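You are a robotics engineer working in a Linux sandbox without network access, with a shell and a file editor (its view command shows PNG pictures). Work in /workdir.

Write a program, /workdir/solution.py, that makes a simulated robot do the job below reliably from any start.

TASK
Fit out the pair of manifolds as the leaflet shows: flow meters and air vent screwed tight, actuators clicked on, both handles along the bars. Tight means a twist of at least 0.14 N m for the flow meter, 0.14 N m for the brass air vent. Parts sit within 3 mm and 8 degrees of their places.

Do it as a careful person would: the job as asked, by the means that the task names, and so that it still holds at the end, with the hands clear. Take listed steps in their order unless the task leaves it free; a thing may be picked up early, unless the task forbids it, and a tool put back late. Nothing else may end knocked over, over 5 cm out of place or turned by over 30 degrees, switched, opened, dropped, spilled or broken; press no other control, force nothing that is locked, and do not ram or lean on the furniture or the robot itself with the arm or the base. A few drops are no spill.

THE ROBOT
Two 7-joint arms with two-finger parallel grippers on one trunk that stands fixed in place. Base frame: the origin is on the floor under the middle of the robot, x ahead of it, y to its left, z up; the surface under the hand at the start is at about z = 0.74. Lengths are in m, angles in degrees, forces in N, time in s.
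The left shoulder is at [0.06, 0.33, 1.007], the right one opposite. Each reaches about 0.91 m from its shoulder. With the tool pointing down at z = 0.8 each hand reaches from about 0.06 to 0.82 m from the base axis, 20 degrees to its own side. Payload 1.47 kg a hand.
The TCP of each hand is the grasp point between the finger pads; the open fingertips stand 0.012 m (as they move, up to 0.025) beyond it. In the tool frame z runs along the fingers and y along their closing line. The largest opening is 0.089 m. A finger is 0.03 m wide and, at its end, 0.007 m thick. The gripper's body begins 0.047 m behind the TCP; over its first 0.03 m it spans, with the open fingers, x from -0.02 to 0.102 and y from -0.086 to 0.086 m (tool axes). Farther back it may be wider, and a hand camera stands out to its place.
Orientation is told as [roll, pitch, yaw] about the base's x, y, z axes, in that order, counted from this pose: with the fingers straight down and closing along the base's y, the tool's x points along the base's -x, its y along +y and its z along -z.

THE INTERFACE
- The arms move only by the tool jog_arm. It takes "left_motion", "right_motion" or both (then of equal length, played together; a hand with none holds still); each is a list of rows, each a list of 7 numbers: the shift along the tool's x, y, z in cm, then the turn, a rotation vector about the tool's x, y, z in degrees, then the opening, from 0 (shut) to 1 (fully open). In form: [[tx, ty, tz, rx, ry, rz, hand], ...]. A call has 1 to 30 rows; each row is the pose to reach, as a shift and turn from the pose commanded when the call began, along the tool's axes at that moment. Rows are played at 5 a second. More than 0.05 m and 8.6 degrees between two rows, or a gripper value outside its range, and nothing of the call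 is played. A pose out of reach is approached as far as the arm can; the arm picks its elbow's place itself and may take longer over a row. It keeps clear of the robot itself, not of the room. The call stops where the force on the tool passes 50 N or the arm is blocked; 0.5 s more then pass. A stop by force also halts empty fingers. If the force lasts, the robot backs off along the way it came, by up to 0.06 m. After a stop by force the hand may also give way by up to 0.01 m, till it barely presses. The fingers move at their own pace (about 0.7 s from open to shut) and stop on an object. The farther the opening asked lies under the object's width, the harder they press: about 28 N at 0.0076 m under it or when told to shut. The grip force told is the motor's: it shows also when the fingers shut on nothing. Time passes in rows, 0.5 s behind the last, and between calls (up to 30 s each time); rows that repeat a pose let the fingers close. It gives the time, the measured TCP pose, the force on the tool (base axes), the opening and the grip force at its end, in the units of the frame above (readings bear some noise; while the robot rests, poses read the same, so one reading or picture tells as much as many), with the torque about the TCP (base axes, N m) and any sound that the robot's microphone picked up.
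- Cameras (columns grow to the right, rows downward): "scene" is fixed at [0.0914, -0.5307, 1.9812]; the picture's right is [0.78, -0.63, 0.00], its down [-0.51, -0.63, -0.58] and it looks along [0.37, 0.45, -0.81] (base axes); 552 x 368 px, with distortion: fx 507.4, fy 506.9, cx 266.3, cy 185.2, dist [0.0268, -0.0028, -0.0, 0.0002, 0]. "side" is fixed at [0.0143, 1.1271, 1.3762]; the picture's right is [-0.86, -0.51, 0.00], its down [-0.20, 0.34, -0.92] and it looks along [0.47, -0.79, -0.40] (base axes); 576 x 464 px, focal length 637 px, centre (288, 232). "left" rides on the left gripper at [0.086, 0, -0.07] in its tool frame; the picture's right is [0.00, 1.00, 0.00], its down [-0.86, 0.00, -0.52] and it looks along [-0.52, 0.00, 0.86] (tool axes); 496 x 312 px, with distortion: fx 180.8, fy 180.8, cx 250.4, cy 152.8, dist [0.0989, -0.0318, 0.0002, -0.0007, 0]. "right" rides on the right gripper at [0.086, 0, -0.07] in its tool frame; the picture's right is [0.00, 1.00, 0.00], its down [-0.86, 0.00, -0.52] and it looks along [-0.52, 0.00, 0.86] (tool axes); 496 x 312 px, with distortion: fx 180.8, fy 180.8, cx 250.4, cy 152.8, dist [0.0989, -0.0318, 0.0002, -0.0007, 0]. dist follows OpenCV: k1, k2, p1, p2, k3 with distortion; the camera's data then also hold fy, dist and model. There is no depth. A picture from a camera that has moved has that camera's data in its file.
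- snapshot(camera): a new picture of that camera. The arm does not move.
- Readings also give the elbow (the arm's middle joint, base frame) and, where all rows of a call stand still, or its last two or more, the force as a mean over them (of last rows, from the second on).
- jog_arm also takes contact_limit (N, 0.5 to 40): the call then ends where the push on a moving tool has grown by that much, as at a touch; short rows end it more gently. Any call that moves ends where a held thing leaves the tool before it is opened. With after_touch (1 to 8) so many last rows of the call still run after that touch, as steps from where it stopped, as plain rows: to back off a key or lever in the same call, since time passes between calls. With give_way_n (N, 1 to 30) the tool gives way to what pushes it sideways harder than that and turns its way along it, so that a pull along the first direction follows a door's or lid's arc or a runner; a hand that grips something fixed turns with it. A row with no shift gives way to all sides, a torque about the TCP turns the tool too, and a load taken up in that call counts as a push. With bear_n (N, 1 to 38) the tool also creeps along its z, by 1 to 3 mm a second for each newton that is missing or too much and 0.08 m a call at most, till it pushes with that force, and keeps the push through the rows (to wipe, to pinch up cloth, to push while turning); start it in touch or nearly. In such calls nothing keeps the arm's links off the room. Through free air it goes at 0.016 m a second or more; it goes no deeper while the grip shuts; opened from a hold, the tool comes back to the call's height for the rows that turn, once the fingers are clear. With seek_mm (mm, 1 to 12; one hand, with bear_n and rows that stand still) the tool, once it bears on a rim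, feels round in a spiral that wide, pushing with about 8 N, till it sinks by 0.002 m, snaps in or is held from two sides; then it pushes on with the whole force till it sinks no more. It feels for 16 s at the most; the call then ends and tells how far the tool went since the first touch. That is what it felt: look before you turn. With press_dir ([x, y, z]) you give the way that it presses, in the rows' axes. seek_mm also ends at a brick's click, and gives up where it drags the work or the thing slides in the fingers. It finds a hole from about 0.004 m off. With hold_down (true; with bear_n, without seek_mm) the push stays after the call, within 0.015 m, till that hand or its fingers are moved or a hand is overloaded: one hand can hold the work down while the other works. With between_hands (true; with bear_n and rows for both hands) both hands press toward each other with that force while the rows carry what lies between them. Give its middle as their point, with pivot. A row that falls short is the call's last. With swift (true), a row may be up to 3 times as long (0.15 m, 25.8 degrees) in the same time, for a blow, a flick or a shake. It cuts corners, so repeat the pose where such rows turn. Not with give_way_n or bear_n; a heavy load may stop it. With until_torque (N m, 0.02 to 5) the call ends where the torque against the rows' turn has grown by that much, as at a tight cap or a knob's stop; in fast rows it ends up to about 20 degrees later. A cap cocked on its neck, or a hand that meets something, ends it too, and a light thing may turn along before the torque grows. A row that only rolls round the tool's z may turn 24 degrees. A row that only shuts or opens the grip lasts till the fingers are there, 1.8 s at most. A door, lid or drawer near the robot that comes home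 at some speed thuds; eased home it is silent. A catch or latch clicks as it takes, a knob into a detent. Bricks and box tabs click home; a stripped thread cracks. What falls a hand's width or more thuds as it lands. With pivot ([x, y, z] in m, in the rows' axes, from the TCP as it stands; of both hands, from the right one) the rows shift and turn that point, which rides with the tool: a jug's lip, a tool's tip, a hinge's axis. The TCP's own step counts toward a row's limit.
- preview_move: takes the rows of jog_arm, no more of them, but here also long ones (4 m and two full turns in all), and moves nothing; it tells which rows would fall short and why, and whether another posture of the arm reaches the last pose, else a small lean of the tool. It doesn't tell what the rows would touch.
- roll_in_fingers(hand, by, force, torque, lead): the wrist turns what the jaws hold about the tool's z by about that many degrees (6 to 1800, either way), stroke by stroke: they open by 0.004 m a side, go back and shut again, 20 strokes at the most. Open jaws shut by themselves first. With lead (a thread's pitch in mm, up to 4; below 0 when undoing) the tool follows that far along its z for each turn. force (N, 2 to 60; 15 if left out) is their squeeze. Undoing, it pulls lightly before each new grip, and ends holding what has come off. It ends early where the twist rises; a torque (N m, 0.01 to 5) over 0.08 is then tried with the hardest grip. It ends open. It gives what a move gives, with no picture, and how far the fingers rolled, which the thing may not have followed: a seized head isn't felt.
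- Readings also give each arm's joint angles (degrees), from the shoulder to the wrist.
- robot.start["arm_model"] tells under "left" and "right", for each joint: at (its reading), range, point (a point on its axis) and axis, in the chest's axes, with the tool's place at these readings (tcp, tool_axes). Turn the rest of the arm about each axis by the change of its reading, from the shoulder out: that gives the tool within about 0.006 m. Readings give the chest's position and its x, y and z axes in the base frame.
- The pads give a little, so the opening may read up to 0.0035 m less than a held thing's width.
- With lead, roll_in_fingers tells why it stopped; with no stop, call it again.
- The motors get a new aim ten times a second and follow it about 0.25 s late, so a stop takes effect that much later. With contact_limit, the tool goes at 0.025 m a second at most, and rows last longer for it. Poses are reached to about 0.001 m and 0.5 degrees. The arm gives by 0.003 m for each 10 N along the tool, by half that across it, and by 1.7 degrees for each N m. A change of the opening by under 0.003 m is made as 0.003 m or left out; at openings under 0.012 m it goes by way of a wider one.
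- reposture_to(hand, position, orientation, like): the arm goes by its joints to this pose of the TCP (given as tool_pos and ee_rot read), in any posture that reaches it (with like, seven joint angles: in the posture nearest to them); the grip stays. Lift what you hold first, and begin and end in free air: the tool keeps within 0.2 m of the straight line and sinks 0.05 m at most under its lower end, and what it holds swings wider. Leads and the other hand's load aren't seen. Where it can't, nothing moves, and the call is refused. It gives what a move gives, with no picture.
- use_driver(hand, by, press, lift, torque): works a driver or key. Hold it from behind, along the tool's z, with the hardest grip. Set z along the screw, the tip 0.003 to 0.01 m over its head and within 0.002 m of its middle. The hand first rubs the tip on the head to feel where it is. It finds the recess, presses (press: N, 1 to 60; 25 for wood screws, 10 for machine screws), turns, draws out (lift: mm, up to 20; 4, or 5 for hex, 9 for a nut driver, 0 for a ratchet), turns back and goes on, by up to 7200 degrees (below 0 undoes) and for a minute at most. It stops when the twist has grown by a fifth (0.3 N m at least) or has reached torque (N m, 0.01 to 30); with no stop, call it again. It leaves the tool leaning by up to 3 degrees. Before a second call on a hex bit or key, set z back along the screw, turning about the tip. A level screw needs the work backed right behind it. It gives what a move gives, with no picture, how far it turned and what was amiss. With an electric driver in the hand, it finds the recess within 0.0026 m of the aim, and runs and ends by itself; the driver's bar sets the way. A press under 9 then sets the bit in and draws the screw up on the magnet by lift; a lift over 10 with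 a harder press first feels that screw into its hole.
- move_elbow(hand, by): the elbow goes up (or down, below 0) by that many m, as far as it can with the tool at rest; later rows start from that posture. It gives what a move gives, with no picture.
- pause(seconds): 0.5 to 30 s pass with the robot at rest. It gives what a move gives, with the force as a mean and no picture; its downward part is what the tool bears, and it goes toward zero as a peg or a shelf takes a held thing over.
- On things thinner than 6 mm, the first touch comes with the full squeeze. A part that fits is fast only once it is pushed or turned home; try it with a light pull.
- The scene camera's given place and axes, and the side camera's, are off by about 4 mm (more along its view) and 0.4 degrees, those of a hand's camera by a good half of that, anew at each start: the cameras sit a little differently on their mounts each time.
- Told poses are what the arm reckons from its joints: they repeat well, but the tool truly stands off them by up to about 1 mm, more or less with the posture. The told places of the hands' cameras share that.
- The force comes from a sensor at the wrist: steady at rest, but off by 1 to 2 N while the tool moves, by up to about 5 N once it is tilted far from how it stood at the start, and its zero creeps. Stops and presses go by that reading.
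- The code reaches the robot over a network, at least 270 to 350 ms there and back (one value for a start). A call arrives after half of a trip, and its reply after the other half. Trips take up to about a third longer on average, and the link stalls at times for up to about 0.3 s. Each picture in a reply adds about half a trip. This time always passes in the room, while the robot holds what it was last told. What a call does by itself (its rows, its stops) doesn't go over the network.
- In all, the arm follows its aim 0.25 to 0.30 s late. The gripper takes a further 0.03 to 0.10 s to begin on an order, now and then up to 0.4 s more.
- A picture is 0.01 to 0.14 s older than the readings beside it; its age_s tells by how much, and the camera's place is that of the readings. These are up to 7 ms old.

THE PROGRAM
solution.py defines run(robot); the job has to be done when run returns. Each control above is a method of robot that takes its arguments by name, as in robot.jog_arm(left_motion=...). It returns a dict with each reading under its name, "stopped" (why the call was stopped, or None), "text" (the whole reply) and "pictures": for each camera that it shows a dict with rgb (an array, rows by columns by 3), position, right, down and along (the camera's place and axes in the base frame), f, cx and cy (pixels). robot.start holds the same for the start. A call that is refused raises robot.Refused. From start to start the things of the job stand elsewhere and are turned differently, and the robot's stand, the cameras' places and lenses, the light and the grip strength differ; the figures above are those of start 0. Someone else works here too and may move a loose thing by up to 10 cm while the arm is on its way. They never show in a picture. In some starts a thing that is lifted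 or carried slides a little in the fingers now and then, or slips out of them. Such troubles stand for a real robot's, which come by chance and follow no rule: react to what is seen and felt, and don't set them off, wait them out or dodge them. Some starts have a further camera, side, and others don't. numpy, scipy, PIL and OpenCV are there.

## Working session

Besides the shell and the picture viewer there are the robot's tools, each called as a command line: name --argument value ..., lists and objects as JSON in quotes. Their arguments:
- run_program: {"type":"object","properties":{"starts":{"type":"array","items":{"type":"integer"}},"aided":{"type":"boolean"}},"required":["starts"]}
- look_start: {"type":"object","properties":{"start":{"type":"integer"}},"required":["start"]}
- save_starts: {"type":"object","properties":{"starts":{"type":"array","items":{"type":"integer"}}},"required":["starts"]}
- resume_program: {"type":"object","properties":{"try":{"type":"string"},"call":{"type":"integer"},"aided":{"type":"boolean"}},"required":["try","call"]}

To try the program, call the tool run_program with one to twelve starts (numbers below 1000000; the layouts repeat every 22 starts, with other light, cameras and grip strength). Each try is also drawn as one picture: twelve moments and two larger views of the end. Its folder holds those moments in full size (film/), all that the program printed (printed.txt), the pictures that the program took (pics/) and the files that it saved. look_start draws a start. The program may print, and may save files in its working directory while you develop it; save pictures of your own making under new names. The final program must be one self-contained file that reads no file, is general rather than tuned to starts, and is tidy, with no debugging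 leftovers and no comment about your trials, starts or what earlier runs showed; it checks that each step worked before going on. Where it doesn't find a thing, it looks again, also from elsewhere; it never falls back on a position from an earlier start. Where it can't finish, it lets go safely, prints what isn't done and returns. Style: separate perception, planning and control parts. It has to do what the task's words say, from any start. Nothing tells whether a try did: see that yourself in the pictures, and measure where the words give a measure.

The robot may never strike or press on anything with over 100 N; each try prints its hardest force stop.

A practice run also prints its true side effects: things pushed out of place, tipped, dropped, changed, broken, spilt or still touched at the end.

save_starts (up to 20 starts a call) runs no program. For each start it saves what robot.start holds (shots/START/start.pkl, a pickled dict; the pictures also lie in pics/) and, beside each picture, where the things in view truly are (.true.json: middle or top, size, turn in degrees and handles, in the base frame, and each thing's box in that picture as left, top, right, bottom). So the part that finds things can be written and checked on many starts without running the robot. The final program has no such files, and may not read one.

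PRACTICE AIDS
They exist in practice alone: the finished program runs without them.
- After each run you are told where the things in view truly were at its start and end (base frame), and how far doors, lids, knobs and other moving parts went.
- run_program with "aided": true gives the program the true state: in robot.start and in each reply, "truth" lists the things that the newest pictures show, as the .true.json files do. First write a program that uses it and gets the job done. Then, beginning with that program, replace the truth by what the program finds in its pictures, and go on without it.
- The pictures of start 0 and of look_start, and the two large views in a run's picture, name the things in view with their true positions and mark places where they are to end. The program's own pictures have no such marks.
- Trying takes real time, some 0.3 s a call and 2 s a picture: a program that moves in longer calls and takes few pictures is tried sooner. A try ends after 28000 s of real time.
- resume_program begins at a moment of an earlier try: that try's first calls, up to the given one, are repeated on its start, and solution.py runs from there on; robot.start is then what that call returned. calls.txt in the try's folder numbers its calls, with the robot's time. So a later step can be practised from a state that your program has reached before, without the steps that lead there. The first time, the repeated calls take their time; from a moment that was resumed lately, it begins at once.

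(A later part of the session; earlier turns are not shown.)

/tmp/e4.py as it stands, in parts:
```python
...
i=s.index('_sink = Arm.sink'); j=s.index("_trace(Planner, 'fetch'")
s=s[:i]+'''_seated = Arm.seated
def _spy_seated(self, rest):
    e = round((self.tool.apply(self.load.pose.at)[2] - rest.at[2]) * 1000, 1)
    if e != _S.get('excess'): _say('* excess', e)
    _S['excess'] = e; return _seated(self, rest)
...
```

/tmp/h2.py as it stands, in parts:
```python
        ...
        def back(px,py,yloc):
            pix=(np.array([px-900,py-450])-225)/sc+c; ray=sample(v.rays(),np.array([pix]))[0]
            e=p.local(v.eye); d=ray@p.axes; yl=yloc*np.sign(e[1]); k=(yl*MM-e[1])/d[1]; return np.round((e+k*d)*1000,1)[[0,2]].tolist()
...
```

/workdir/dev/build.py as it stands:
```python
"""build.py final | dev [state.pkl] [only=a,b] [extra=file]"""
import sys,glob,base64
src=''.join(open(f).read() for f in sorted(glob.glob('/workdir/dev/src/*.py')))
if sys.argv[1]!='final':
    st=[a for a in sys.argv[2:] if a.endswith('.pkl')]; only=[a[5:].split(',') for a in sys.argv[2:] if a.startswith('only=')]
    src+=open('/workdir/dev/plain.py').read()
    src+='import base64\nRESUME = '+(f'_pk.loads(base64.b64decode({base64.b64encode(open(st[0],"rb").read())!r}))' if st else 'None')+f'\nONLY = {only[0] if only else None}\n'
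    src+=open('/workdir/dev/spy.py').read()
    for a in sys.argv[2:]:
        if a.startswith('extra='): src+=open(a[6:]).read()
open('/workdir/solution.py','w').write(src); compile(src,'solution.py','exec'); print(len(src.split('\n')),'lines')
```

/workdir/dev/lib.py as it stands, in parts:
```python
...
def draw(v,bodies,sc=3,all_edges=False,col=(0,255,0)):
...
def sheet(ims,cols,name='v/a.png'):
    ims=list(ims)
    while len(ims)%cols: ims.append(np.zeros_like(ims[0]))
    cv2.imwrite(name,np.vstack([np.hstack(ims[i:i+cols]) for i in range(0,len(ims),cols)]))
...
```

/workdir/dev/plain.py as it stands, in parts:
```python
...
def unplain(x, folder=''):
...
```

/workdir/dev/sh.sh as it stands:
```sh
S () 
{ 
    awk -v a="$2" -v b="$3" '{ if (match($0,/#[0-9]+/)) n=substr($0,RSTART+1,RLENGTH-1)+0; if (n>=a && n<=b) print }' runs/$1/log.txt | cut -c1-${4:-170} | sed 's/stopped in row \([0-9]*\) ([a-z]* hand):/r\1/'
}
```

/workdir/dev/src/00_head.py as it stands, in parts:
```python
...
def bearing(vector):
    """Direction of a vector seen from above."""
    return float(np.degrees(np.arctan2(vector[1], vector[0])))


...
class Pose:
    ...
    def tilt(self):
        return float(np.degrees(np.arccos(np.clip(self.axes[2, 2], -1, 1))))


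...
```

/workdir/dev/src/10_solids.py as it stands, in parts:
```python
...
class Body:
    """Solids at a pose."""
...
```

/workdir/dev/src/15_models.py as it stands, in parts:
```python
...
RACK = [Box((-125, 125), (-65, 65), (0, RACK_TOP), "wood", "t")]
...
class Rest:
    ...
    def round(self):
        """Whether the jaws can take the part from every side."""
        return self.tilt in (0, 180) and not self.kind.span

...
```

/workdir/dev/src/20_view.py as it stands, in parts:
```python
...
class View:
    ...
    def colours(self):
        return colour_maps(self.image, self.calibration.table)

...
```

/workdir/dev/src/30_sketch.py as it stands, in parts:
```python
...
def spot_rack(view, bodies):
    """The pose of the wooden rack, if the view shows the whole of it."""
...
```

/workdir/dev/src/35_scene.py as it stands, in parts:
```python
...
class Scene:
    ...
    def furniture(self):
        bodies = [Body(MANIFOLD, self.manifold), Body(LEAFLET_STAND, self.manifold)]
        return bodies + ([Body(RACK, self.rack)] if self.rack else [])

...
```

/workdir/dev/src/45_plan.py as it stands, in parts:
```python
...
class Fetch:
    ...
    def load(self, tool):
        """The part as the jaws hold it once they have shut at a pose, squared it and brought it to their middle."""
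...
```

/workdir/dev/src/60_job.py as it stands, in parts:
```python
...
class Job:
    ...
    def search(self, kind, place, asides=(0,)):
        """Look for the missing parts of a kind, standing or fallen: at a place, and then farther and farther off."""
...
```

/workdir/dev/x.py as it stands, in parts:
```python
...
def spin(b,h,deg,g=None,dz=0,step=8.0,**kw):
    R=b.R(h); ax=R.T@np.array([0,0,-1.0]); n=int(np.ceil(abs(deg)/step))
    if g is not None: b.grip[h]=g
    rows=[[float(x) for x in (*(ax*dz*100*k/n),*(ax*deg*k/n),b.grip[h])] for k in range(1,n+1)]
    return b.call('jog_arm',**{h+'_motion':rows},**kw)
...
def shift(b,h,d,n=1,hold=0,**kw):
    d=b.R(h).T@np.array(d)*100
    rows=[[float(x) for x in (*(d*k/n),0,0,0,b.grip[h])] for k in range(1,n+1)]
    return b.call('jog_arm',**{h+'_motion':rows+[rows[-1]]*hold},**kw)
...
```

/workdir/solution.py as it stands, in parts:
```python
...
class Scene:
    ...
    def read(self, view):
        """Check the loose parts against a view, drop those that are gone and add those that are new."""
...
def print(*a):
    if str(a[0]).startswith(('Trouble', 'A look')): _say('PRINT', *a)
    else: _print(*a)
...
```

```bash
cd /workdir; cat > dev/lint.py <<'E'
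import ast,builtins,dis,types,sys,numpy as np,cv2,re
src=open('/workdir/solution.py').read(); code=compile(src,'solution.py','exec'); tree=ast.parse(src)
def walk(c):
    yield c
    for k in c.co_consts:
        if isinstance(k,types.CodeType): yield from walk(k)
stored={i.argval for c in walk(code) for i in dis.get_instructions(c) if i.opname in('STORE_GLOBAL',) or (c is code and i.opname=='STORE_NAME')}
loaded={i.argval for c in walk(code) for i in dis.get_instructions(c) if i.opname in('LOAD_GLOBAL','LOAD_NAME')}
cls={i.argval for c in walk(code) for i in dis.get_instructions(c) if i.opname=='STORE_NAME'}
print('undefined',sorted(n for n in loaded if n not in stored and n not in cls and not hasattr(builtins,n)))
attrs={n.attr for n in ast.walk(tree) if isinstance(n,ast.Attribute) and isinstance(n.ctx,ast.Load)}
defined=cls|{n.attr for n in ast.walk(tree) if isinstance(n,ast.Attribute) and isinstance(n.ctx,ast.Store)}|{n.target.id for n in ast.walk(tree) if isinstance(n,ast.AnnAssign)}
from scipy.spatial.transform import Rotation
known=set().union(*map(dir,(np,np.ndarray,np.linalg,cv2,list,dict,str,set,Rotation,slice)))
print('attrs',sorted(attrs-defined-known))
if 'dev only' not in src:
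    print('unused',sorted(n for n in defined|stored if len(re.findall(r'\b'+re.escape(n)+r'\b',src))<2 and n!='run' and not n.startswith('__')))
    print('long',[(k+1,len(l)) for k,l in enumerate(src.split('\n')) if len(l)>125])
E
python dev/build.py final; python dev/lint.py; python dev/build.py dev extra=dev/e_drop.py; python dev/lint.py; (cd /tmp; python -c "exec(open('/workdir/solution.py').read())"); cp -r dev/src dev/src_bak28
```

```text
2373 lines
undefined []
attrs ['Refused', 'x']
unused []
long [(206, 126), (1163, 135), (2172, 126)]
2562 lines
undefined []
attrs ['Refused', 'default_rng', 'flush', 'glob', 'pause', 'process_time', 'time', 'uniform', 'x']
```

run_program --starts '[23,24,25,26,28,29]' --aided true

```text
start 23: the program ran to its end; ended at 3064 s after 1429 calls; force stops 24, the hardest at 75 N; side effects: none; picture: runs/028_start23/film.png
truly, at the start (base frame, m): red lock ring middle [0.691, 0.262, 0.747], turned -93.0 degrees; red lock ring middle [0.697, 0.408, 0.747], turned -92.0 degrees; red lock ring middle [0.892, 0.277, 0.747], turned -121.0 degrees; red lock ring middle [0.834, 0.286, 0.747], turned -112.0 degrees; red thermometer middle [0.754, -0.351, 0.764], turned -67.0 degrees; red butterfly handle middle [0.584, 0.405, 0.752], turned -13.0 degrees; blue thermometer middle [0.726, -0.287, 0.764], turned -67.0 degrees; blue butterfly handle middle [0.66, 0.343, 0.752], turned -4.0 degrees; flow meter middle [0.602, -0.34, 0.785], turned -67.0 degrees; valve actuator middle [0.453, 0.168, 0.766], turned -90.0 degrees; flow meter middle [0.662, -0.314, 0.785], turned -52.0 degrees; valve actuator middle [0.517, 0.335, 0.766], turned -75.0 degrees; flow meter middle [0.63, -0.404, 0.785], turned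 -37.0 degrees; valve actuator middle [0.775, 0.204, 0.766], turned -115.0 degrees; flow meter middle [0.69, -0.379, 0.785], turned -22.0 degrees; valve actuator middle [0.585, 0.316, 0.766], turned -104.0 degrees
truly, at the end (base frame, m): red lock ring middle [0.705, 0.056, 0.863], turned 154.0 degrees; red lock ring middle [0.705, -0.004, 0.863], turned -52.0 degrees; red lock ring middle [0.892, 0.277, 0.747], turned -121.0 degrees; red lock ring middle [0.706, 0.115, 0.863], turned -118.0 degrees; red thermometer middle [0.705, -0.124, 0.848], turned -89.0 degrees; red butterfly handle middle [0.705, 0.185, 0.86], turned -90.0 degrees; blue thermometer middle [0.726, -0.286, 0.764], turned -67.0 degrees; blue butterfly handle middle [0.605, 0.186, 0.835], turned -90.0 degrees; flow meter middle [0.705, 0.055, 0.87], turned 180.0 degrees; valve actuator middle [0.605, 0.055, 0.849], turned -159.0 degrees; flow meter middle [0.705, -0.005, 0.87], turned 165.0 degrees; valve actuator middle [0.605, -0.065, 0.849], turned -155.0 degrees; flow meter middle [0.67, -0.074, 0.768], turned -10.0 degrees; valve actuator middle [0.826, -0.023, 0.761], turned 105.0 degrees; flow meter middle [0.705, 0.115, 0.87], turned -131.0 degrees; valve actuator middle [0.605, -0.005, 0.849], turned -164.0 degrees
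Not done: flow meter 4, lock ring 4, actuator 1, blue thermometer
calls 1429 sim 3064 s real 2541 s cpu 430 s

start 24: the program ran to its end; ended at 4128 s after 1815 calls; force stops 0; side effects: hm meter0 on the floor; picture: runs/028_start24/film.png
truly, at the start (base frame, m): red lock ring middle [0.736, 0.305, 0.747], turned -116.0 degrees; red lock ring middle [0.73, 0.36, 0.747], turned -90.0 degrees; red lock ring middle [0.905, 0.273, 0.747], turned -107.0 degrees; red lock ring middle [0.812, 0.276, 0.747], turned -94.0 degrees; red thermometer middle [0.683, -0.333, 0.764], turned -84.0 degrees; red butterfly handle middle [0.702, 0.479, 0.752], turned -7.0 degrees; blue thermometer middle [0.676, -0.264, 0.764], turned -84.0 degrees; blue butterfly handle middle [0.784, 0.418, 0.752], turned 18.0 degrees; flow meter middle [0.542, -0.277, 0.785], turned -84.0 degrees; valve actuator middle [0.548, 0.307, 0.766], turned -75.0 degrees; flow meter middle [0.607, -0.271, 0.785], turned -69.0 degrees; valve actuator middle [0.477, 0.294, 0.766], turned -56.0 degrees; flow meter middle [0.549, -0.347, 0.785], turned -54.0 degrees; valve actuator middle [0.662, 0.262, 0.766], turned -83.0 degrees; flow meter middle [0.614, -0.34, 0.785], turned -39.0 degrees; valve actuator middle [0.67, 0.363, 0.766], turned -67.0 degrees
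truly, at the end (base frame, m): red lock ring middle [0.705, 0.056, 0.863], turned 86.0 degrees; red lock ring middle [0.705, -0.004, 0.863], turned -133.0 degrees; red lock ring middle [0.905, 0.273, 0.747], turned -107.0 degrees; red lock ring middle [0.705, 0.116, 0.863], turned -64.0 degrees; red thermometer middle [0.705, -0.125, 0.848], turned -90.0 degrees; red butterfly handle middle [0.705, 0.185, 0.86], turned 90.0 degrees; blue thermometer middle [0.605, -0.125, 0.823], turned -90.0 degrees; blue butterfly handle middle [0.605, 0.186, 0.835], turned -90.0 degrees; flow meter middle [0.327, -1.071, 0.013], turned 143.0 degrees; valve actuator middle [0.605, -0.065, 0.849], turned -158.0 degrees; flow meter middle [0.705, 0.115, 0.87], turned -57.0 degrees; valve actuator middle [0.605, 0.055, 0.849], turned -116.0 degrees; flow meter middle [0.705, -0.005, 0.87], turned 171.0 degrees; valve actuator middle [0.605, 0.115, 0.849], turned -52.0 degrees; flow meter middle [0.705, 0.055, 0.87], turned -159.0 degrees; valve actuator middle [0.605, -0.005, 0.849], turned -127.0 degrees
Not done: flow meter 4, lock ring 4
calls 1815 sim 4128 s real 3565 s cpu 788 s

start 25: the program ran to its end; ended at 9345 s after 3839 calls; force stops 0; side effects: hm ring2 on the floor; picture: runs/028_start25/film.png
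truly, at the start (base frame, m): red lock ring middle [0.702, 0.297, 0.747], turned -68.0 degrees; red lock ring middle [0.727, 0.386, 0.747], turned -93.0 degrees; red lock ring middle [0.807, 0.293, 0.747], turned -73.0 degrees; red lock ring middle [0.882, 0.276, 0.747], turned -88.0 degrees; red thermometer middle [0.665, -0.321, 0.764], turned -88.0 degrees; red butterfly handle middle [0.538, 0.385, 0.752], turned -41.0 degrees; blue thermometer middle [0.663, -0.251, 0.764], turned -88.0 degrees; blue butterfly handle middle [0.675, 0.474, 0.752], turned -3.0 degrees; flow meter middle [0.528, -0.255, 0.785], turned -88.0 degrees; valve actuator middle [0.527, 0.228, 0.766], turned -89.0 degrees; flow meter middle [0.593, -0.253, 0.785], turned -73.0 degrees; valve actuator middle [0.544, 0.297, 0.766], turned -79.0 degrees; flow meter middle [0.53, -0.325, 0.785], turned -58.0 degrees; valve actuator middle [0.629, 0.29, 0.766], turned -104.0 degrees; flow meter middle [0.595, -0.323, 0.785], turned -43.0 degrees; valve actuator middle [0.647, 0.373, 0.766], turned -82.0 degrees
truly, at the end (base frame, m): red lock ring middle [0.705, 0.055, 0.863], turned -98.0 degrees; red lock ring middle [0.705, -0.005, 0.863], turned -76.0 degrees; red lock ring middle [0.009, 0.31, 0.007], turned -178.0 degrees; red lock ring middle [0.705, 0.116, 0.863], turned -98.0 degrees; red thermometer middle [0.705, -0.125, 0.848], turned -91.0 degrees; red butterfly handle middle [0.563, 0.494, 0.75], turned -103.0 degrees; blue thermometer middle [0.488, -0.559, 0.754], turned 130.0 degrees; blue butterfly handle middle [0.605, 0.185, 0.835], turned -90.0 degrees; flow meter middle [0.51, 0.568, 0.774], turned -6.0 degrees; valve actuator middle [0.605, -0.065, 0.849],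 turned -107.0 degrees; flow meter middle [0.705, -0.005, 0.87], turned 115.0 degrees; valve actuator middle [0.605, -0.005, 0.849], turned 87.0 degrees; flow meter middle [0.705, 0.055, 0.87], turned 134.0 degrees; valve actuator middle [0.605, 0.055, 0.849], turned 46.0 degrees; flow meter middle [0.705, 0.115, 0.87], turned -164.0 degrees; valve actuator middle [0.605, 0.115, 0.849], turned -141.0 degrees
Not done: flow meter 4, lock ring 4, blue thermometer, red handle
calls 3839 sim 9345 s real 8176 s cpu 2104 s

start 26: the program ran to its end; ended at 2545 s after 1144 calls; force stops 0; side effects: none; picture: runs/028_start26/film.png
truly, at the start (base frame, m): red lock ring middle [0.73, 0.256, 0.747], turned -119.0 degrees; red lock ring middle [0.732, 0.32, 0.747], turned -98.0 degrees; red lock ring middle [0.838, 0.282, 0.747], turned -72.0 degrees; red lock ring middle [0.753, 0.381, 0.747], turned -71.0 degrees; red thermometer middle [0.622, -0.368, 0.764], turned -107.0 degrees; red butterfly handle middle [0.638, 0.424, 0.752], turned 6.0 degrees; blue thermometer middle [0.643, -0.301, 0.764], turned -107.0 degrees; blue butterfly handle middle [0.76, 0.434, 0.752], turned -12.0 degrees; flow meter middle [0.514, -0.261, 0.785], turned -107.0 degrees; valve actuator middle [0.523, 0.324, 0.766], turned -97.0 degrees; flow meter middle [0.576, -0.281, 0.785], turned -92.0 degrees; valve actuator middle [0.556, 0.4, 0.766], turned -72.0 degrees; flow meter middle [0.493, -0.328, 0.785], turned -77.0 degrees; valve actuator middle [0.591, 0.281, 0.766], turned -76.0 degrees; flow meter middle [0.555, -0.348, 0.785], turned -62.0 degrees; valve actuator middle [0.662, 0.346, 0.766], turned -95.0 degrees
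truly, at the end (base frame, m): red lock ring middle [0.705, 0.055, 0.863], turned -120.0 degrees; red lock ring middle [0.706, -0.065, 0.863], turned 146.0 degrees; red lock ring middle [0.704, 0.115, 0.863], turned -78.0 degrees; red lock ring middle [0.705, -0.005, 0.863], turned -98.0 degrees; red thermometer middle [0.622, -0.368, 0.764], turned -107.0 degrees; red butterfly handle middle [0.705, 0.185, 0.86], turned -90.0 degrees; blue thermometer middle [0.605, -0.125, 0.823], turned -90.0 degrees; blue butterfly handle middle [0.605, 0.185, 0.835], turned 90.0 degrees; flow meter middle [0.705, -0.005, 0.87], turned 103.0 degrees; valve actuator middle [0.605, -0.065, 0.849], turned -147.0 degrees; flow meter middle [0.705, 0.115, 0.87], turned -160.0 degrees; valve actuator middle [0.605, 0.055, 0.849], turned 171.0 degrees; flow meter middle [0.705, -0.065, 0.87], turned 148.0 degrees; valve actuator middle [0.605, 0.115, 0.849], turned -107.0 degrees; flow meter middle [0.705, 0.055, 0.87], turned 178.0 degrees; valve actuator middle [0.605, -0.005, 0.849], turned -155.0 degrees
Not done: red thermometer
calls 1144 sim 2545 s real 2095 s cpu 309 s

start 28: the program ran to its end; ended at 1876 s after 859 calls; force stops 0; side effects: hm actuator1 on the floor; picture: runs/028_start28/film.png
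truly, at the start (base frame, m): red lock ring middle [0.686, 0.28, 0.747], turned -116.0 degrees; red lock ring middle [0.603, 0.301, 0.747], turned -77.0 degrees; red lock ring middle [0.734, 0.363, 0.747], turned -55.0 degrees; red lock ring middle [0.898, 0.332, 0.747], turned -117.0 degrees; red thermometer middle [0.638, -0.358, 0.764], turned -61.0 degrees; red butterfly handle middle [0.518, 0.353, 0.752], turned -7.0 degrees; blue thermometer middle [0.603, -0.297, 0.764], turned -61.0 degrees; blue butterfly handle middle [0.712, 0.455, 0.752], turned 7.0 degrees; flow meter middle [0.486, -0.364, 0.785], turned -61.0 degrees; valve actuator middle [0.538, 0.298, 0.766], turned -83.0 degrees; flow meter middle [0.542, -0.332, 0.785], turned -46.0 degrees; valve actuator middle [0.46, 0.28, 0.766], turned -85.0 degrees; flow meter middle [0.52, -0.425, 0.785], turned -31.0 degrees; valve actuator middle [0.777, 0.172, 0.766], turned -91.0 degrees; flow meter middle [0.577, -0.393, 0.785], turned -16.0 degrees; valve actuator middle [0.594, 0.376, 0.766], turned -82.0 degrees
truly, at the end (base frame, m): 
Not done: actuator 1
calls 859 sim 1876 s real 1538 s cpu 148 s

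start 29: the program ran to its end; ended at 2136 s after 1012 calls; force stops 0; side effects: none; picture: runs/028_start29/film.png
truly, at the start (base frame, m): red lock ring middle [0.708, 0.254, 0.747], turned -103.0 degrees; red lock ring middle [0.642, 0.409, 0.747], turned -106.0 degrees; red lock ring middle [0.872, 0.286, 0.747], turned -115.0 degrees; red lock ring middle [0.745, 0.33, 0.747], turned -108.0 degrees; red thermometer middle [0.76, -0.346, 0.764], turned -81.0 degrees; red butterfly handle middle [0.667, 0.33, 0.752], turned -8.0 degrees; blue thermometer middle [0.75, -0.276, 0.764], turned -81.0 degrees; blue butterfly handle middle [0.859, 0.382, 0.752], turned 20.0 degrees; flow meter middle [0.616, -0.297, 0.785], turned -81.0 degrees; valve actuator middle [0.505, 0.183, 0.766], turned -66.0 degrees; flow meter middle [0.68, -0.287, 0.785], turned -66.0 degrees; valve actuator middle [0.526, 0.259, 0.766], turned -99.0 degrees; flow meter middle [0.627, -0.366, 0.785], turned -51.0 degrees; valve actuator middle [0.773, 0.232, 0.766], turned -89.0 degrees; flow meter middle [0.691, -0.356, 0.785], turned -36.0 degrees; valve actuator middle [0.523, 0.323, 0.766], turned -104.0 degrees
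truly, at the end (base frame, m): red lock ring middle [0.704, 0.055, 0.863], turned -58.0 degrees; red lock ring middle [0.705, -0.005, 0.863], turned 144.0 degrees; red lock ring middle [0.705, 0.115, 0.863], turned -130.0 degrees; red lock ring middle [0.705, -0.065, 0.863], turned -153.0 degrees; red thermometer middle [0.706, -0.125, 0.848], turned -92.0 degrees; red butterfly handle middle [0.705, 0.185, 0.86], turned -90.0 degrees; blue thermometer middle [0.605, -0.125, 0.823], turned -91.0 degrees; blue butterfly handle middle [0.605, 0.185, 0.835], turned -90.0 degrees; flow meter middle [0.705, -0.065, 0.87], turned 18.0 degrees; valve actuator middle [0.605, -0.065, 0.849], turned -81.0 degrees; flow meter middle [0.705, -0.005, 0.87], turned 73.0 degrees; valve actuator middle [0.605, -0.005, 0.849], turned -170.0 degrees; flow meter middle [0.705, 0.055, 0.87], turned -162.0 degrees; valve actuator middle [0.605, 0.115, 0.849], turned 156.0 degrees; flow meter middle [0.705, 0.115, 0.87], turned -146.0 degrees; valve actuator middle [0.605, 0.055, 0.849], turned -164.0 degrees
Not done: air vent
calls 1012 sim 2136 s real 1814 s cpu 210 s
```

```bash
cd /workdir; cat > dev/epi.py <<'E'
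import sys,re,glob
only=[a[1:] for a in sys.argv[1:] if a.startswith('=')]
for run in [r for a in sys.argv[1:] if a[0]!='=' for r in sorted(glob.glob(f'/workdir/runs/{a}*'))]:
    print('##',run.split('/')[-1]); cur=None; E=[]
    for l in open(f'{run}/log.txt'):
        s=l.strip()
        if s.startswith('====='):
            m=re.match(r'===== (.*) n(\d+) t(\d+)',s)
            if m[1]!=cur: cur=m[1]; E.append([f'{cur}:',False])
            E[-1][0]+=f' #{m[2]}'
        elif not E: continue
        elif s.startswith('* fetch'):
            m=re.search(r'fetch (.).* tilt(\S+) lean(\S+) spin(\S+) rise(\S+) shift(\S+) back(\S+)',s)
            f=' NOWAY' if not m else f' {m[1]}{m[3]}'+'b'*(m[7]!='0')+f'T{m[2]}'*(int(m[2])>5)+'R'*('ROUGH' in s)+'S'*('STAGE' in s)
            if not E[-1][0].endswith(f): E[-1][0]+=f
        elif s.startswith('DROP'): E[-1][0]+=' DROP'+s[s.index('['):]; E[-1][1]=True
        elif s.startswith('* locate'):
            m=re.findall(r'<(.*?) (\[.*?\])( unsettled)? (?:true-est (\[.*?\]) )?tilt (\S+?)/([\d.]+)',s)
            k=[x for x in m if x[0] in cur or 1]
            last=E[-1][2] if len(E[-1])>2 else None
            E[-1][0]+=(f' <{k[-1][1]}{"u"*bool(k[-1][2])} e{k[-1][3]} t{k[-1][4]}/{float(k[-1][5]):.0f}>' if k and k[-1][1]!=last else '.')
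            if k: E[-1][2:]=[k[-1][1]]
        elif s.startswith('PRINT') and 'practice' not in s: E[-1][0]+=' !'+s.split(': ',1)[1].replace('the ','')[:60]; E[-1][1]=True
        elif 'force on the tool passed' in s or 'passed 50' in s: E[-1][0]+=' FORCE'
    for e in E:
        if e[1] and (not only or any(o in e[0].split(':')[0] for o in only)): print('  ',e[0][:700])
E
python dev/epi.py 028_start23 028_start26 028_start29
```

```text
## 028_start23
   flow meter 2: #104 r20 DROP[672 -137 866] <[671 -75 764]u e[-0.7 0.7 2.2] t99/117> #128 NOWAY r20 NOWAY r20
   flow meter 4: #275 NOWAY !there is no way to take flow meter #278 NOWAY !there is no way to take flow meter
   air vent: #280 r20 DROP[753 -238 864] !air vent is not seen in its place <[751 -215 770] e t?/90> #302 r0T90RS !there is no room to look from <[461 -526 756] e t?/90> #325 r40T90
   lock ring 3: #397 l20 DROP[672 379 839] <[646 406 747] e[-0.3 0.3 0.1] t0/0> #420 l20
   lock ring 2: #443 l20 DROP[654 130 904] !lock ring is not seen in its place <[649 44 762] e[-0.3 -0.7 0.6] t0/0> #468 l0S !there is no room to look from <[460 569 747] e[-0.6 0.1 -0.0] t0/0> #489 l10
   actuator 4: #529 l0 DROP[534 262 839] !there is no room to look from <[491 68 761] e[-0.6 -0.6 -9.0] t91/90> #550 r-20T90 !actuator 4 does not go in <[754 -350 764] e[0.1 -0.0 -0.1] t0/0>. !there is no room to look from <[462 -546 766] e[-0.2 -0.9 0.1] t0/0> !there is no room to look from... #636 r0
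   actuator 2: #707 l0 DROP[580 74 856] !actuator is not seen in its place <[672 -71 764] e[-1.9 -3.4 -5.8] t99/93>........... !there is no room to look from <[469 287 761] e[-0.5 0.0 -6.0] t91/90> #840 l-20T90
   actuator 1: #875 l-7.5 DROP[698 168 893] <[813 -27 761]u e[13.0 3.6 0.3] t91/83> #904 NOWAY !there is no way to take actuator #907 NOWAY !there is no way to take actuator
   blue thermometer: #909 l0T64RS FORCE FORCE FORCE !left arm stopped in row 4 (left hand): force on tool passed  !there is no free way !there is no free way <[606 136 792] e[120.2 -422.1 -20.5] t0/90> #935 l-25T90 FORCE FORCE FORCE !left arm stopped in row 4 (left hand): force on tool passed  !there is no free way !there is no free way <[606 145 789]u e[120.3 -430.7 -18.7] t0/74> #962 l0T74RS FORCE FORCE FORCE !left arm stopped in row 4 (left hand): force on tool passed  !there is no free way !there is no free way <[605 136 791] e[120.6 -422.2 -20.2] t0/90> #987 l-25T90 FORCE FORCE FORCE !left arm stopped in row 4 (left hand): force on tool passed  !there is no free way !there is no free way <
   red thermometer: #1216 r10 <[754 -350 764] e[0.1 -0.2 -0.1] t0/0>. <[726 -285 764] e[-0.2 -0.5 -0.0] t0/0>. r10 !red thermometer does not sit right #1269 r10
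   red handle: #1317 l0. !there is no room to look from. l0 DROP[645 295 867]. <[684 264 752] e[-0.1 -0.6 0.0] t0/0>. #1376 l0RS <[684 263 752] e[-0.3 -0.5 0.0] t0/0> l0RS !there is no room to look from <[507 404 752] e[-0.3 -0.4 0.1] t0/0> #1409 l0
## 028_start26
   flow meter 2: #124..... <[704 141 814]u e[-82.2 -508.6 -44.7] t0/65>........ !there is no room to look from... <[695 -354 784] e t?/0>. <[556 -348 785] e[-1.0 -0.3 0.4] t0/0> !there is no room to look from <[494 -328 785] e[-0.6 0.4 0.7] t0/0> !there is no room to look from <[514 -262 785] e[-0.1 0.6 0.7] t0/0> r20
   lock ring 4: #580 l20 DROP[606 104 894] <[648 123 762] e[-0.6 0.1 0.2] t0/0> #605 l0S <[560 570 747] e[-0.4 0.2 0.1] t0/0> #632 l20
   lock ring 3: #653 l20 DROP[702 334 861] <[716 339 747] e[0.3 0.1 0.0] t0/0> #679 l20
   lock ring 2: #700 l10 l30 DROP[587 172 894] !there is no room to look from <[506 222 747] e[-0.3 -0.0 0.1] t0/0> #724 l10
   lock ring 1: #747 l40b DROP[746 279 847] <[791 291 747] e[-0.3 -0.6 0.0] t0/0> #771 l10
   actuator 4: #792 l0 DROP[590 13 855] !actuator is not seen in its place <[704 141 814]u e[-82.2 -508.6 -44.7] t0/65>... !there is no room to look from <[345 83 761] e[-0.8 0.2 -2.9] t91/90> #858 r20T90 !there is no room to look from <[345 81 761] e[-0.5 0.4 -0.9] t91/90> !fingers have no proper hold of actuator #879 r40T90
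   actuator 2: #943 l0 DROP[576 262 845] <[572 370 761] e[-0.3 -0.7 -7.0] t91/90> #965 l-25T90
   red thermometer: #1056 l30T65RS !there is no free way #1058 l30T65RS !there is no free way #1058 l30T65RS !there is no free way #1058 l30T65RS !there is no free way #1058 l30T65RS !there is no free way #1058 l30T65RS !there is no free way #1058 l30T65RS !there is no free way #1058 l30T65RS !there is no free way #1058 l30T65RS !there is no free way #1058 l30T65RS !there is no free way #1058 l30T65RS !there is no free way #1058 l30T65RS !there is no free way
   blue handle: #1058 l10 DROP[718 366 851] <[548 259 750] e[-0.3 0.5 0.1] t90/90> #1080 l0T90S !there is no room to look from <[459 579 752] e[-0.3 -0.5 0.1] t0/0> #1103 l0
## 028_start29
   flow meter 3: #177 r20 DROP[689 -182 863] <[625 -186 767] e[1.0 1.1 -7.5] t93/93> #200 r65T93
   flow meter 4: #268 r10 DROP[705 -65 872] !flow meter is not seen in its place <[659 -128 765] e[-0.6 2.5 0.4] t93/93> #290 r10T93RS. !there is no room to look from <[456 -528 750]u e[0.6 1.1 2.3] t93/104> #322 r10T104RS !there is no room to look from <[463 -346 753] e[-0.5 1.7 -3.0] t93/93> #348 r65T93
   air vent: #423 r20 DROP[706 -185 872] !air vent is not seen in its place <[802 -215 756] e t?/90> #448 NOWAY !there is no way to take air vent #450 NOWAY !there is no way to take air vent
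   lock ring 3: #474 l20 DROP[558 290 864] !there is no room to look from <[557 294 747] e[0.7 0.0 0.1] t180/0> #495 l0S <[603 513 747] e[0.5 0.2 0.1] t180/0> #521 l20
   actuator 3: #616 l0 DROP[537 220 839].. <[778 321 761] e[1.3 1.1 -5.9] t91/90> #665 l10T90S. !there is no room to look from <[459 525 761] e[-0.1 1.2 -4.0] t91/90> #696 l-25T90
   actuator 1: #762 l10b DROP[724 226 862] <[791 309 772] e[0.8 0.5 -5.7] t180/180> #790 l40T180S.. !there is no room to look from <[460 407 761] e[1.2 -0.9 -4.0] t91/90> #825 l30T90
   red thermometer: #879 r10 DROP[653 -245 855] <[642 -243 753] e[-1.4 1.1 -15.9] t41/39> #904 r10T39RS !there is no room to look from <[459 -527 753] e[0.8 2.8 -17.0] t41/39> #926 r-20T39 !red thermometer does not sit right #948 r10
```

```bash
cd /workdir; python dev/epi.py 028_start24 028_start25 028_start28 | sed 's/ !there is no room to look from/~/g' | cut -c1-600
```

```text
## 028_start24
   flow meter 1: #32 r30 DROP[704 116 872] !flow meter is not seen in its place <[645 65 764] e[1.4 1.6 -4.4] t93/93> #57 l0T93RS..~ <[458 517 753] e[0.4 -0.6 -10.0] t94/93> #92 l40T93 !flow meter is not seen in its place.. <[704 115 875] e[0.5 -0.0 0.9] t0/0> #143
   flow meter 2: #191 r20 DROP[621 -111 865]~ <[516 -221 753] e[0.9 0.2 -3.0] t93/93> #215 r0T93RS <[604 -548 753] e[-0.4 -1.1 -3.0] t93/93> #236 r50T93 <[683 -332 765] e[-0.2 -0.7 -0.9] t0/0>~ <[548 -346 785] e[0.7 -0.6 0.0] t0/0> <[613 -339 786] e[0.8 -0.6 -0.2] t0/0> <[676 -263 765] e[-0.0 -1.3 -1.0] t0/0> <[744 -291 784] e t?/0> r20
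   flow meter 4: #455 <[744 -291 784] e t?/0>..... <[683 -332 765] e[-0.1 -0.5 -1.0] t0/0> <[676 -263 765] e[-0.3 -1.3 -0.7] t0/0> <[744 -291 784] e t?/0> <[604 -548 753] e[0.2 -1.1 -3.0] t93/93> r65T93 DROP[604 -450 848] <[744 -290 784] e t?/0>.................... #733......... <[745 -290 784] e t?/0>.................... <[676 -263 765] e[0.1 -1.1 -0.7] t0/0>.... <[745 -290 784] e t?/0>.................. <[837 153 769]u e[-132.3 -38.3 89.8] t0/122> NOWAY !there is no way to take flow meter #1229 NOWAY !there is no way to take flow meter
   air vent: #1231 r0 DROP[720 -227 867] !air vent is not seen in its place <[726 -245 796] e t?/0> #1256 r0
   lock ring 3: #1322 l20 DROP[593 207 883] <[729 385 747] e t?/0>. <[837 153 769]u e t?/123> <[770 390 747] e t?/0> #1376 l20
   actuator 4: #1441 l0 DROP[588 47 853] !actuator is not seen in its place <[837 153 769]u e[-132.3 -38.3 89.8] t0/122>.~ <[376 -42 773] e[1.3 -0.1 -6.7] t180/180> #1483 l0T180S <[837 153 769]u e[-132.3 -38.3 89.8] t0/122>..~ <[347 676 761] e[115.8 -166.0 -6.0] t91/90> #1526 l20T90 <[837 153 769]u e[-132.3 -38.3 89.8] t0/122>~ <[463 509 761] e[-0.1 0.7 -6.0] t91/90> l40T90
   red handle: #1743 l0 DROP[704 449 855] <[693 564 750] e[-0.0 -0.0 -4.8] t123/123> #1770 l-25T123S~ <[505 412 752] e[-0.4 0.4 0.1] t0/0> #1795 l0
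## 028_start25
   flow meter 1: #32 l20 !flow meter has shifted in fingers~....~............ #204 r30. r30
   flow meter 3: #357 r20 DROP[609 -217 861]. <[592 -253 785] e[-0.5 -0.8 0.6] t0/0>.......~........ #533 r20
   flow meter 4: #603..............~............................... !no flow meter is to be seen #1044.............~............................... !no flow meter is to be seen
   air vent: #1484 r0.. r0 DROP[716 -234 865] !air vent is not seen in its place. <[722 -243 797] e t?/0>. #1543 r0.. r0
   lock ring 3: #1631 l20... l20 DROP[672 332 847] <[669 315 747] e t?/0>. #1691 l15.. l15
   lock ring 2: #1733 l10 !lock ring slipped out of fingers. <[705 294 747] e[-0.1 0.1 0.1] t0/0>.. #1778 l10 !lock ring slipped out of fingers. <[733 301 747] e[0.1 0.0 0.1] t0/0> #1805 l10... l10 DROP[699 283 858] <[731 314 756] e[0.1 -0.3 -5.9] t90/90>.. #1870 l0T90S <[731 315 756] e[-0.2 -0.8 -5.9] t90/90> l0T90S~.. <[510 568 766] e[-0.1 -0.1 0.8] t0/0>. #1929 l10~...~. l10
   lock ring 1: #1992 l20.. l20 DROP[666 251 865] <[664 276 757] e[-0.2 0.0 -5.9] t90/90>. #2043 l0T90RS~.....~........ <[703 138 823]u e[2.0 -82.9 49.6] t0/117> #2170 NOWAY l50b NOWAY l50b
   actuator 3: #2228 l0 DROP[552 259 838]~ <[528 450 761] e[-0.2 -0.3 -7.9] t91/90>...... #2309 l-25T90 <[564 494 750] e[-0.8 0.3 0.1] t90/90>~.. l-10T90RS~ <[519 350 766] e[0.2 0.6 0.0] t0/0>... #2369 l0~ <[519 351 766] e[-0.3 0.4 0.0] t0/0> l0
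   actuator 2: #2412 l0~ <[564 493 750] e[-1.3 1.5 0.1] t90/90>. l0 DROP[539 190 848] <[533 -55 761] e[-0.1 -1.2 -7.0] t91/90>.. #2473 l40T90S l-10T90S~ <[463 347 761] e[0.0 -0.6 -8.0] t91/90>. #2507 l-25T90. l-25T90
   blue thermometer: #2604 r0 <[703 138 823]u e[2.0 -21.9 49.6] t0/117> r0 DROP[591 -219 842]~.~ <[475 -107 754] e[-0.7 0.2 0.1] t180/180> #2646 r0T180S~ <[443 -562 754] e[-0.0 1.0 0.1] t180/180> #2673 r0T180S <[618 -497 754] e[-0.7 -0.8 0.1] t180/180> #2699 r0T180S <[665 -321 764] e[0.2 -0.2 -0.6] t0/0>.... <[618 -497 754] e[-0.9 -0.9 0.1] t180/180>. r0T180S~ <[540 -564 754] e[-0.0 0.7 0.1] t180/180> #2791 r0T180S <[667 -565 754] e[-0.8 -1.3 0.1] t180/180> #2817 r0T180S <[632 -500 754] e[-0.6 -0.6 0.1] t180/180> #2845 r0T180S <[665 -321 764] e[0.1 -0.3 -0.4] t0/0> <[665 -321 
   red thermometer: #3066 r0 DROP[631 -205 898] !red thermometer is not seen in its place <[607 -233 779] e[-0.0 -0.4 -0.7] t0/0>. #3103 r0
   blue handle: #3125 l0 <[564 493 750] e[-1.3 1.5 0.1] t90/90> l0 DROP[637 317 855] <[714 389 750] e[-0.5 -0.1 -4.9] t123/123>. #3170 l-25T123S~ <[562 342 752] e[-0.3 -0.5 0.1] t0/0>.. #3206 l0 <[562 343 752] e[-0.2 -1.2 0.1] t0/0>. l0
   red handle: #3241 l65T90 <[564 493 750] e[-1.3 0.5 0.1] t90/90>. l65T90 <[564 494 750] e[-0.8 0.4 0.1] t90/90>~.. !left hand met something on its way #3300 l65T90 <[564 493 750] e[-1.4 0.8 0.1] t90/90> l65T90 <[564 494 750] e[-0.7 0.3 0.1] t90/90>~.. !left hand met something on its way #3345 l65T90. l65T90.~.. !left hand met something on its way #3391 l65T90 <[564 493 750] e[-0.9 0.7 0.1] t90/90> l65T90 <[564 494 750] e[-0.8 0.4 0.1] t90/90>~... !left hand met something on its way #3441 l65T90.. l65T90.~.. !left hand met something on its way #3
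## 028_start28
   flow meter 1: #32 r30 DROP[555 -296 859].~ <[545 -324 798] e[0.6 0.4 0.5] t0/0> #63 r30
   flow meter 3: #205 r20 DROP[657 -147 867]..~ <[517 -164 753] e[0.3 1.1 -2.9] t93/93> #250 l40T93
   lock ring 4: #461 l20 DROP[637 263 859] <[643 264 747] e t?/0> #484 l30
   lock ring 2: #528 l10 DROP[629 140 900] !lock ring is not seen in its place <[778 298 747] e[-0.3 0.1 0.0] t180/0> #553 l10
   actuator 2: #659 l0 DROP[551 140 851] !actuator is not seen in its place..... <[859 211 821]u e t?/79> #729 NOWAY l-10 NOWAY l-7.5
   actuator 1: #764 NOWAY !there is no way to take actuator #768 NOWAY !there is no way to take actuator
```

View /workdir/start0/pics/000_scene.png

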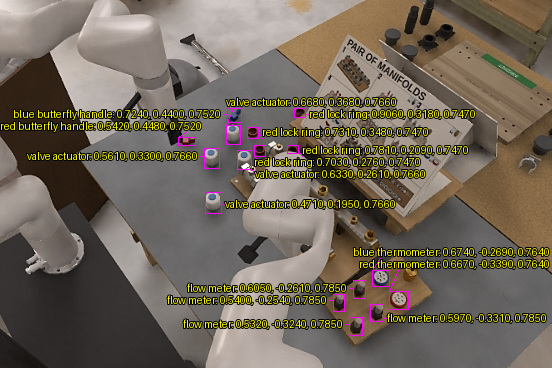

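```bash
cd /workdir; . dev/sh.sh; S 028_start26 100 135 150 | grep -v " jog" | head -20; echo; S 028_start25 32 70 150 | cut -c1-150 | grep -vE "snapshot" | head -44
```

```text
 > snug 
===== flow meter 2 n124 t280 real245
> search 
 #127 snapshot left
 * update missing {'flow meter': 3, 'air vent': 1, 'red thermometer': 1}  (0.3s)
 * leads [812 27 773] (0.5s)
 #129 snapshot left
 #131 snapshot left
 #133 snapshot left
 * locate [812 27 773] missing 3  (7.6s)
 #135 snapshot left
 * update missing {'flow meter': 3, 'air vent': 1, 'red thermometer': 1}  (0.2s)
 * leads [812 35 751] [840 241 757] (0.5s)

* update missing {}  (0.5s)
===== flow meter 1 n32 t68 real60
* fetch left flow meter [529.1 -254.1 750.5] tilt0 lean20 spin300 rise2 shift0 back0 (2.6s)
#33 t76 l jog13 [528.4 -253.5 866.4] h-59 l20 F [-0.3, 0.1, 0.0] Tz 0.02 o33.2 J37,50,22,69,-19,44,1 
* update missing {}  (0.4s)
* fetch left flow meter [528.2 -255.0 750.5] tilt0 lean20 spin300 rise2 shift0 back0 (2.7s)
> take 
 #35 t80 l jog1 [528.5 -254.7 866.2] h-59 l20 F [-0.2, 0.1, -0.2] Tz 0.01 o33.2  
 #36 t84 l jog11 con=7.0 [527.9 -254.6 802.1] h-59 l20 F [-0.1, -0.2, 0.0] Tz 0.02 o33.2 J38,56,20,70,-20,37,2 
 * sight_resting flow meter d[-0.41 0.10 0.02] r[-0.1 -0.1 -0. ] sh0.93 true-est [0.3 -0.1 0.4] tilt 0/0.1 yaw -88/2 (0.1s)
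 #38 t86 l jog1 [528.1 -254.5 802.4] h-59 l20 F [-0.3, -0.1, 0.0] Tz 0.03 o33.2  
 #39 t87 l jog1 [528.1 -254.5 802.4] h-59 l20 F [-0.2, -0.2, -0.1] Tz 0.02 o24.4  
 * sight_height d[0.13 -0.03 0.84] r[ 0.3  0.2 -0. ] true-est [0.8 -0.4 0.4] tilt 0/0.1 yaw -89/2 (0.0s)
 #41 t90 l jog6 [527.1 -254.0 866.3] h-58 l20 F [-0.2, -0.3, -0.8] Tz 0.02 o16.0 J37,50,21,69,-19,44,1 
 #42 t91 l jog4 [527.1 -254.1 866.3] h-59 l20 F [-0.2, -0.1, -0.7] Tz 0.02 o16.0  
 ! take the flow meter has shifted in the fingers
PRINT Trouble: the flow meter has shifted in the fingers
> set_down 
 #43 t93 l jog2 [527.6 -254.1 910.1] h-59 l20 F [0.0, -0.1, -0.4] Tz 0.01 o16.0  
 #44 t98 l jog21 [508.1 571.3 908.8] h29 l20 F [0.1, 0.1, -0.3] Tz 0.01 o16.0 J-15,0,-14,134,-0,26,0 
 #45 t99 l jog1 [510.9 569.0 910.0] h28 l20 F [-0.2, 0.0, 0.1] Tz 0.0 o16.0  
 #46 t100 l jog1 [510.5 569.0 882.2] h28 l20 F [0.0, -0.1, -0.2] Tz 0.01 o16.0  
 #47 t104 l jog13 con=7.0 [511.0 569.2 820.4] h28 l20 F [-0.3, 0.1, 0.8] Tz 0.01 o15.5 J-16,13,-10,137,8,11,-6 r13 TOUCH
 #48 t105 l jog1 [510.9 569.2 820.5] h28 l20 F [-0.1, -0.2, 0.4] Tz 0.01 o24.8  
 #49 t107 l jog6 [509.9 568.9 881.6] h28 l20 F [-0.2, -0.1, 0.4] Tz 0.0 o24.8 J-15,4,-13,136,3,21,-2 
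 > search 
  #50 t109 l jog2 [487.3 557.6 947.2] h28 l28 F [0.0, -0.1, 0.4] Tz 0.02 o24.8  
  #51 t110 l jog1 [487.6 557.6 947.1] h28 l28 F [0.0, -0.1, 0.5] Tz 0.01 o88.3  
  * update missing {'flow meter': 1}  (0.3s)
  * leads [429 683 751] [565 666 773] [612 687 773] [614 687 773] [637 692 773] (0.2s)
  #53 t114 l jog10 [442.1 677.8 849.2] h-22 l0 F [0.2, -0.3, 0.3] Tz -0.02 o88.3 J-23,18,-21,115,9,48,-71 
  #54 t115 l jog1 [440.9 677.8 843.2] h-22 l0 F [0.0, 0.0, 0.1] Tz 0.0 o88.3  
  PRINT A look is left out: there is no room to look from
  #57 t118 l jog1 [441.4 678.2 849.7] h-22 l0 F [-0.1, -0.1, 0.2] Tz -0.01 o88.3  
  #58 t122 l jog16 [425.0 695.1 849.8] h109 l0 F [-0.2, -0.1, 0.0] Tz 0.01 o88.3 J-7,22,-41,115,19,49,51 
  #59 t123 l jog1 [425.2 694.8 843.5] h109 l0 F [-0.1, -0.1, 0.4] Tz -0.01 o88.3  
  * locate [429 683 751] missing 1  (3.7s)
  #61 t128 l jog1 [425.0 694.5 849.7] h109 l0 F [-0.1, 0.0, 0.1] Tz -0.01 o88.3  
  #62 t132 l jog17 [576.8 660.2 864.2] h-31 l0 F [0.0, -0.2, 0.2] Tz 0.0 o88.3 J-23,34,-12,88,8,59,-68 
  #64 t136 l jog12 [539.0 648.5 859.9] h34 l28 F [-0.1, -0.2, 0.7] Tz 0.02 o88.3 J-12,17,-20,128,23,9,-18 
  #66 t140 l jog12 [563.4 678.9 864.8] h99 l0 F [0.2, 0.1, 0.3] Tz 0.0 o88.3 J-8,38,-36,88,24,62,50 
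  * locate [565 666 773] missing 1  (2.7s)
  #68 t148 l jog16 [623.0 680.0 865.0] h-32 l0 F [0.1, -0.1, 0.3] Tz 0.0 o88.3 J-25,45,-10,69,8,67,-68 
  #70 t152 l jog12 [585.1 669.0 859.9] h33 l28 F [-0.1, -0.5, 0.6] Tz 0.04 o88.3 J-13,25,-19,116,25,13,-18 
```

```bash
cd /workdir; . dev/sh.sh; S 028_start26 0 60 150 | grep -E "update|fetch|=====|calib" | head -20; cat > /tmp/r5.py <<'E'
exec(open('/workdir/dev/lib.py').read())
for run in ['028_start26','028_start24','028_start23']:
  last=None
  with open(f'runs/{run}/rec.pkl','rb') as f:
    while True:
        try: name,n,args,res,T=pickle.load(f)
        except EOFError: break
        if name=='update':
            r=args[0][2]
            if r is not None and (last is None or np.linalg.norm(r[1]-last)>1e-6): print(run,n,(r[1]*1000).round(1),round(bearing(r[2][:,0]),1)); last=r[1]
E
python /tmp/r5.py
```

```text
* calibrate [655.7 24.9 740.0] yaw 0.13 sh0.87 mount [-0.66  1.25  1.57 -0.25 -0.24 -0.14] (0.6s)
* update missing {'flow meter': 3, 'air vent': 1, 'lock ring': 4, 'actuator': 4, 'blue thermometer': 1, 'red thermometer': 1, 'blue handle': 1, 'red h
* update missing {'flow meter': 3, 'air vent': 1, 'lock ring': 4, 'actuator': 4, 'blue thermometer': 1, 'red thermometer': 1, 'blue handle': 1, 'red h
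* calibrate [655.7 24.9 740.0] yaw 0.12 sh0.85 mount [-0.28 -1.63 -0.56 -0.24  0.07 -0.29] (1.4s)
* update missing {'flow meter': 3, 'air vent': 1, 'actuator': 2, 'blue thermometer': 1, 'red thermometer': 1, 'red handle': 1}  (1.5s)
* update missing {'flow meter': 3, 'air vent': 1, 'actuator': 2, 'blue thermometer': 1, 'red thermometer': 1}  (0.8s)
* update missing {'flow meter': 3, 'air vent': 1, 'actuator': 1, 'blue thermometer': 1, 'red thermometer': 1}  (0.7s)
* update missing {'flow meter': 3, 'air vent': 1, 'blue thermometer': 1, 'red thermometer': 1}  (0.6s)
* update missing {'flow meter': 3, 'air vent': 1, 'blue thermometer': 1, 'red thermometer': 1}  (0.4s)
* update missing {'flow meter': 3, 'air vent': 1, 'blue thermometer': 1, 'red thermometer': 1}  (0.2s)
* update missing {'flow meter': 3, 'air vent': 1, 'blue thermometer': 1, 'red thermometer': 1}  (0.2s)
* update missing {'flow meter': 3, 'air vent': 1, 'blue thermometer': 1, 'red thermometer': 1}  (0.3s)
* update missing {'flow meter': 3, 'air vent': 1, 'blue thermometer': 1, 'red thermometer': 1}  (0.7s)
* update missing {'flow meter': 3, 'air vent': 1, 'red thermometer': 1}  (0.9s)
* update missing {'flow meter': 3, 'air vent': 1, 'red thermometer': 1}  (0.5s)
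* update missing {'flow meter': 3, 'air vent': 1, 'red thermometer': 1}  (0.2s)
* update missing {'flow meter': 3, 'air vent': 1, 'red thermometer': 1}  (0.4s)
* update missing {'flow meter': 3, 'air vent': 1, 'red thermometer': 1}  (0.4s)
===== flow meter 1 n54 t107 real95
* fetch right flow meter [577.0 -281.2 750.5] tilt0 lean30 spin150 rise2 shift0 back0 (1.4s)
028_start26 14 [ 609.4 -327.6  740. ] 162.9
028_start24 14 [ 645.3 -300.6  740.1] 6.0
028_start24 347 [ 646.5 -316.7  740. ] 5.8
028_start24 540 [ 645.  -300.5  740.1] 5.7
028_start23 14 [ 708.3 -332.   740. ] 23.4
028_start23 638 [ 691.  -338.9  740. ] 23.2
028_start23 1274 [ 708.3 -331.1  740.1] 23.3
```

```bash
cd /workdir; cat > /tmp/r6.py <<'E'
exec(open('/workdir/dev/lib.py').read())
ims=[]
for run,lo,hi in [('028_start26',0,13),('028_start24',330,346),('028_start23',620,637)]:
  with open(f'runs/{run}/rec.pkl','rb') as f:
    got=None
    while True:
        try: name,n,args,res,T=pickle.load(f)
        except EOFError: break
        if name=='update' and lo<=n<=hi: got=args
  S,v=unplain(got,f'runs/{run}'); R=spot_rack(v,S.furniture()[:2]); print(run,R.at)
  ims.append(draw(v,[Body(RACK,R)],sc=1)); ims.append(cv2.cvtColor((v.colours['wood']*255).astype(np.uint8),cv2.COLOR_GRAY2BGR))
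sheet(ims,2)
E
python /tmp/r6.py
```

```text
028_start26 [ 0.60939033 -0.32759901  0.74002291]Traceback (most recent call last):
  File "/tmp/r6.py", line 10, in <module>
    S,v=unplain(got,f'runs/{run}'); R=spot_rack(v,S.furniture()[:2]); print(run,R.at)
    ^^^
TypeError: cannot unpack non-iterable NoneType object
```

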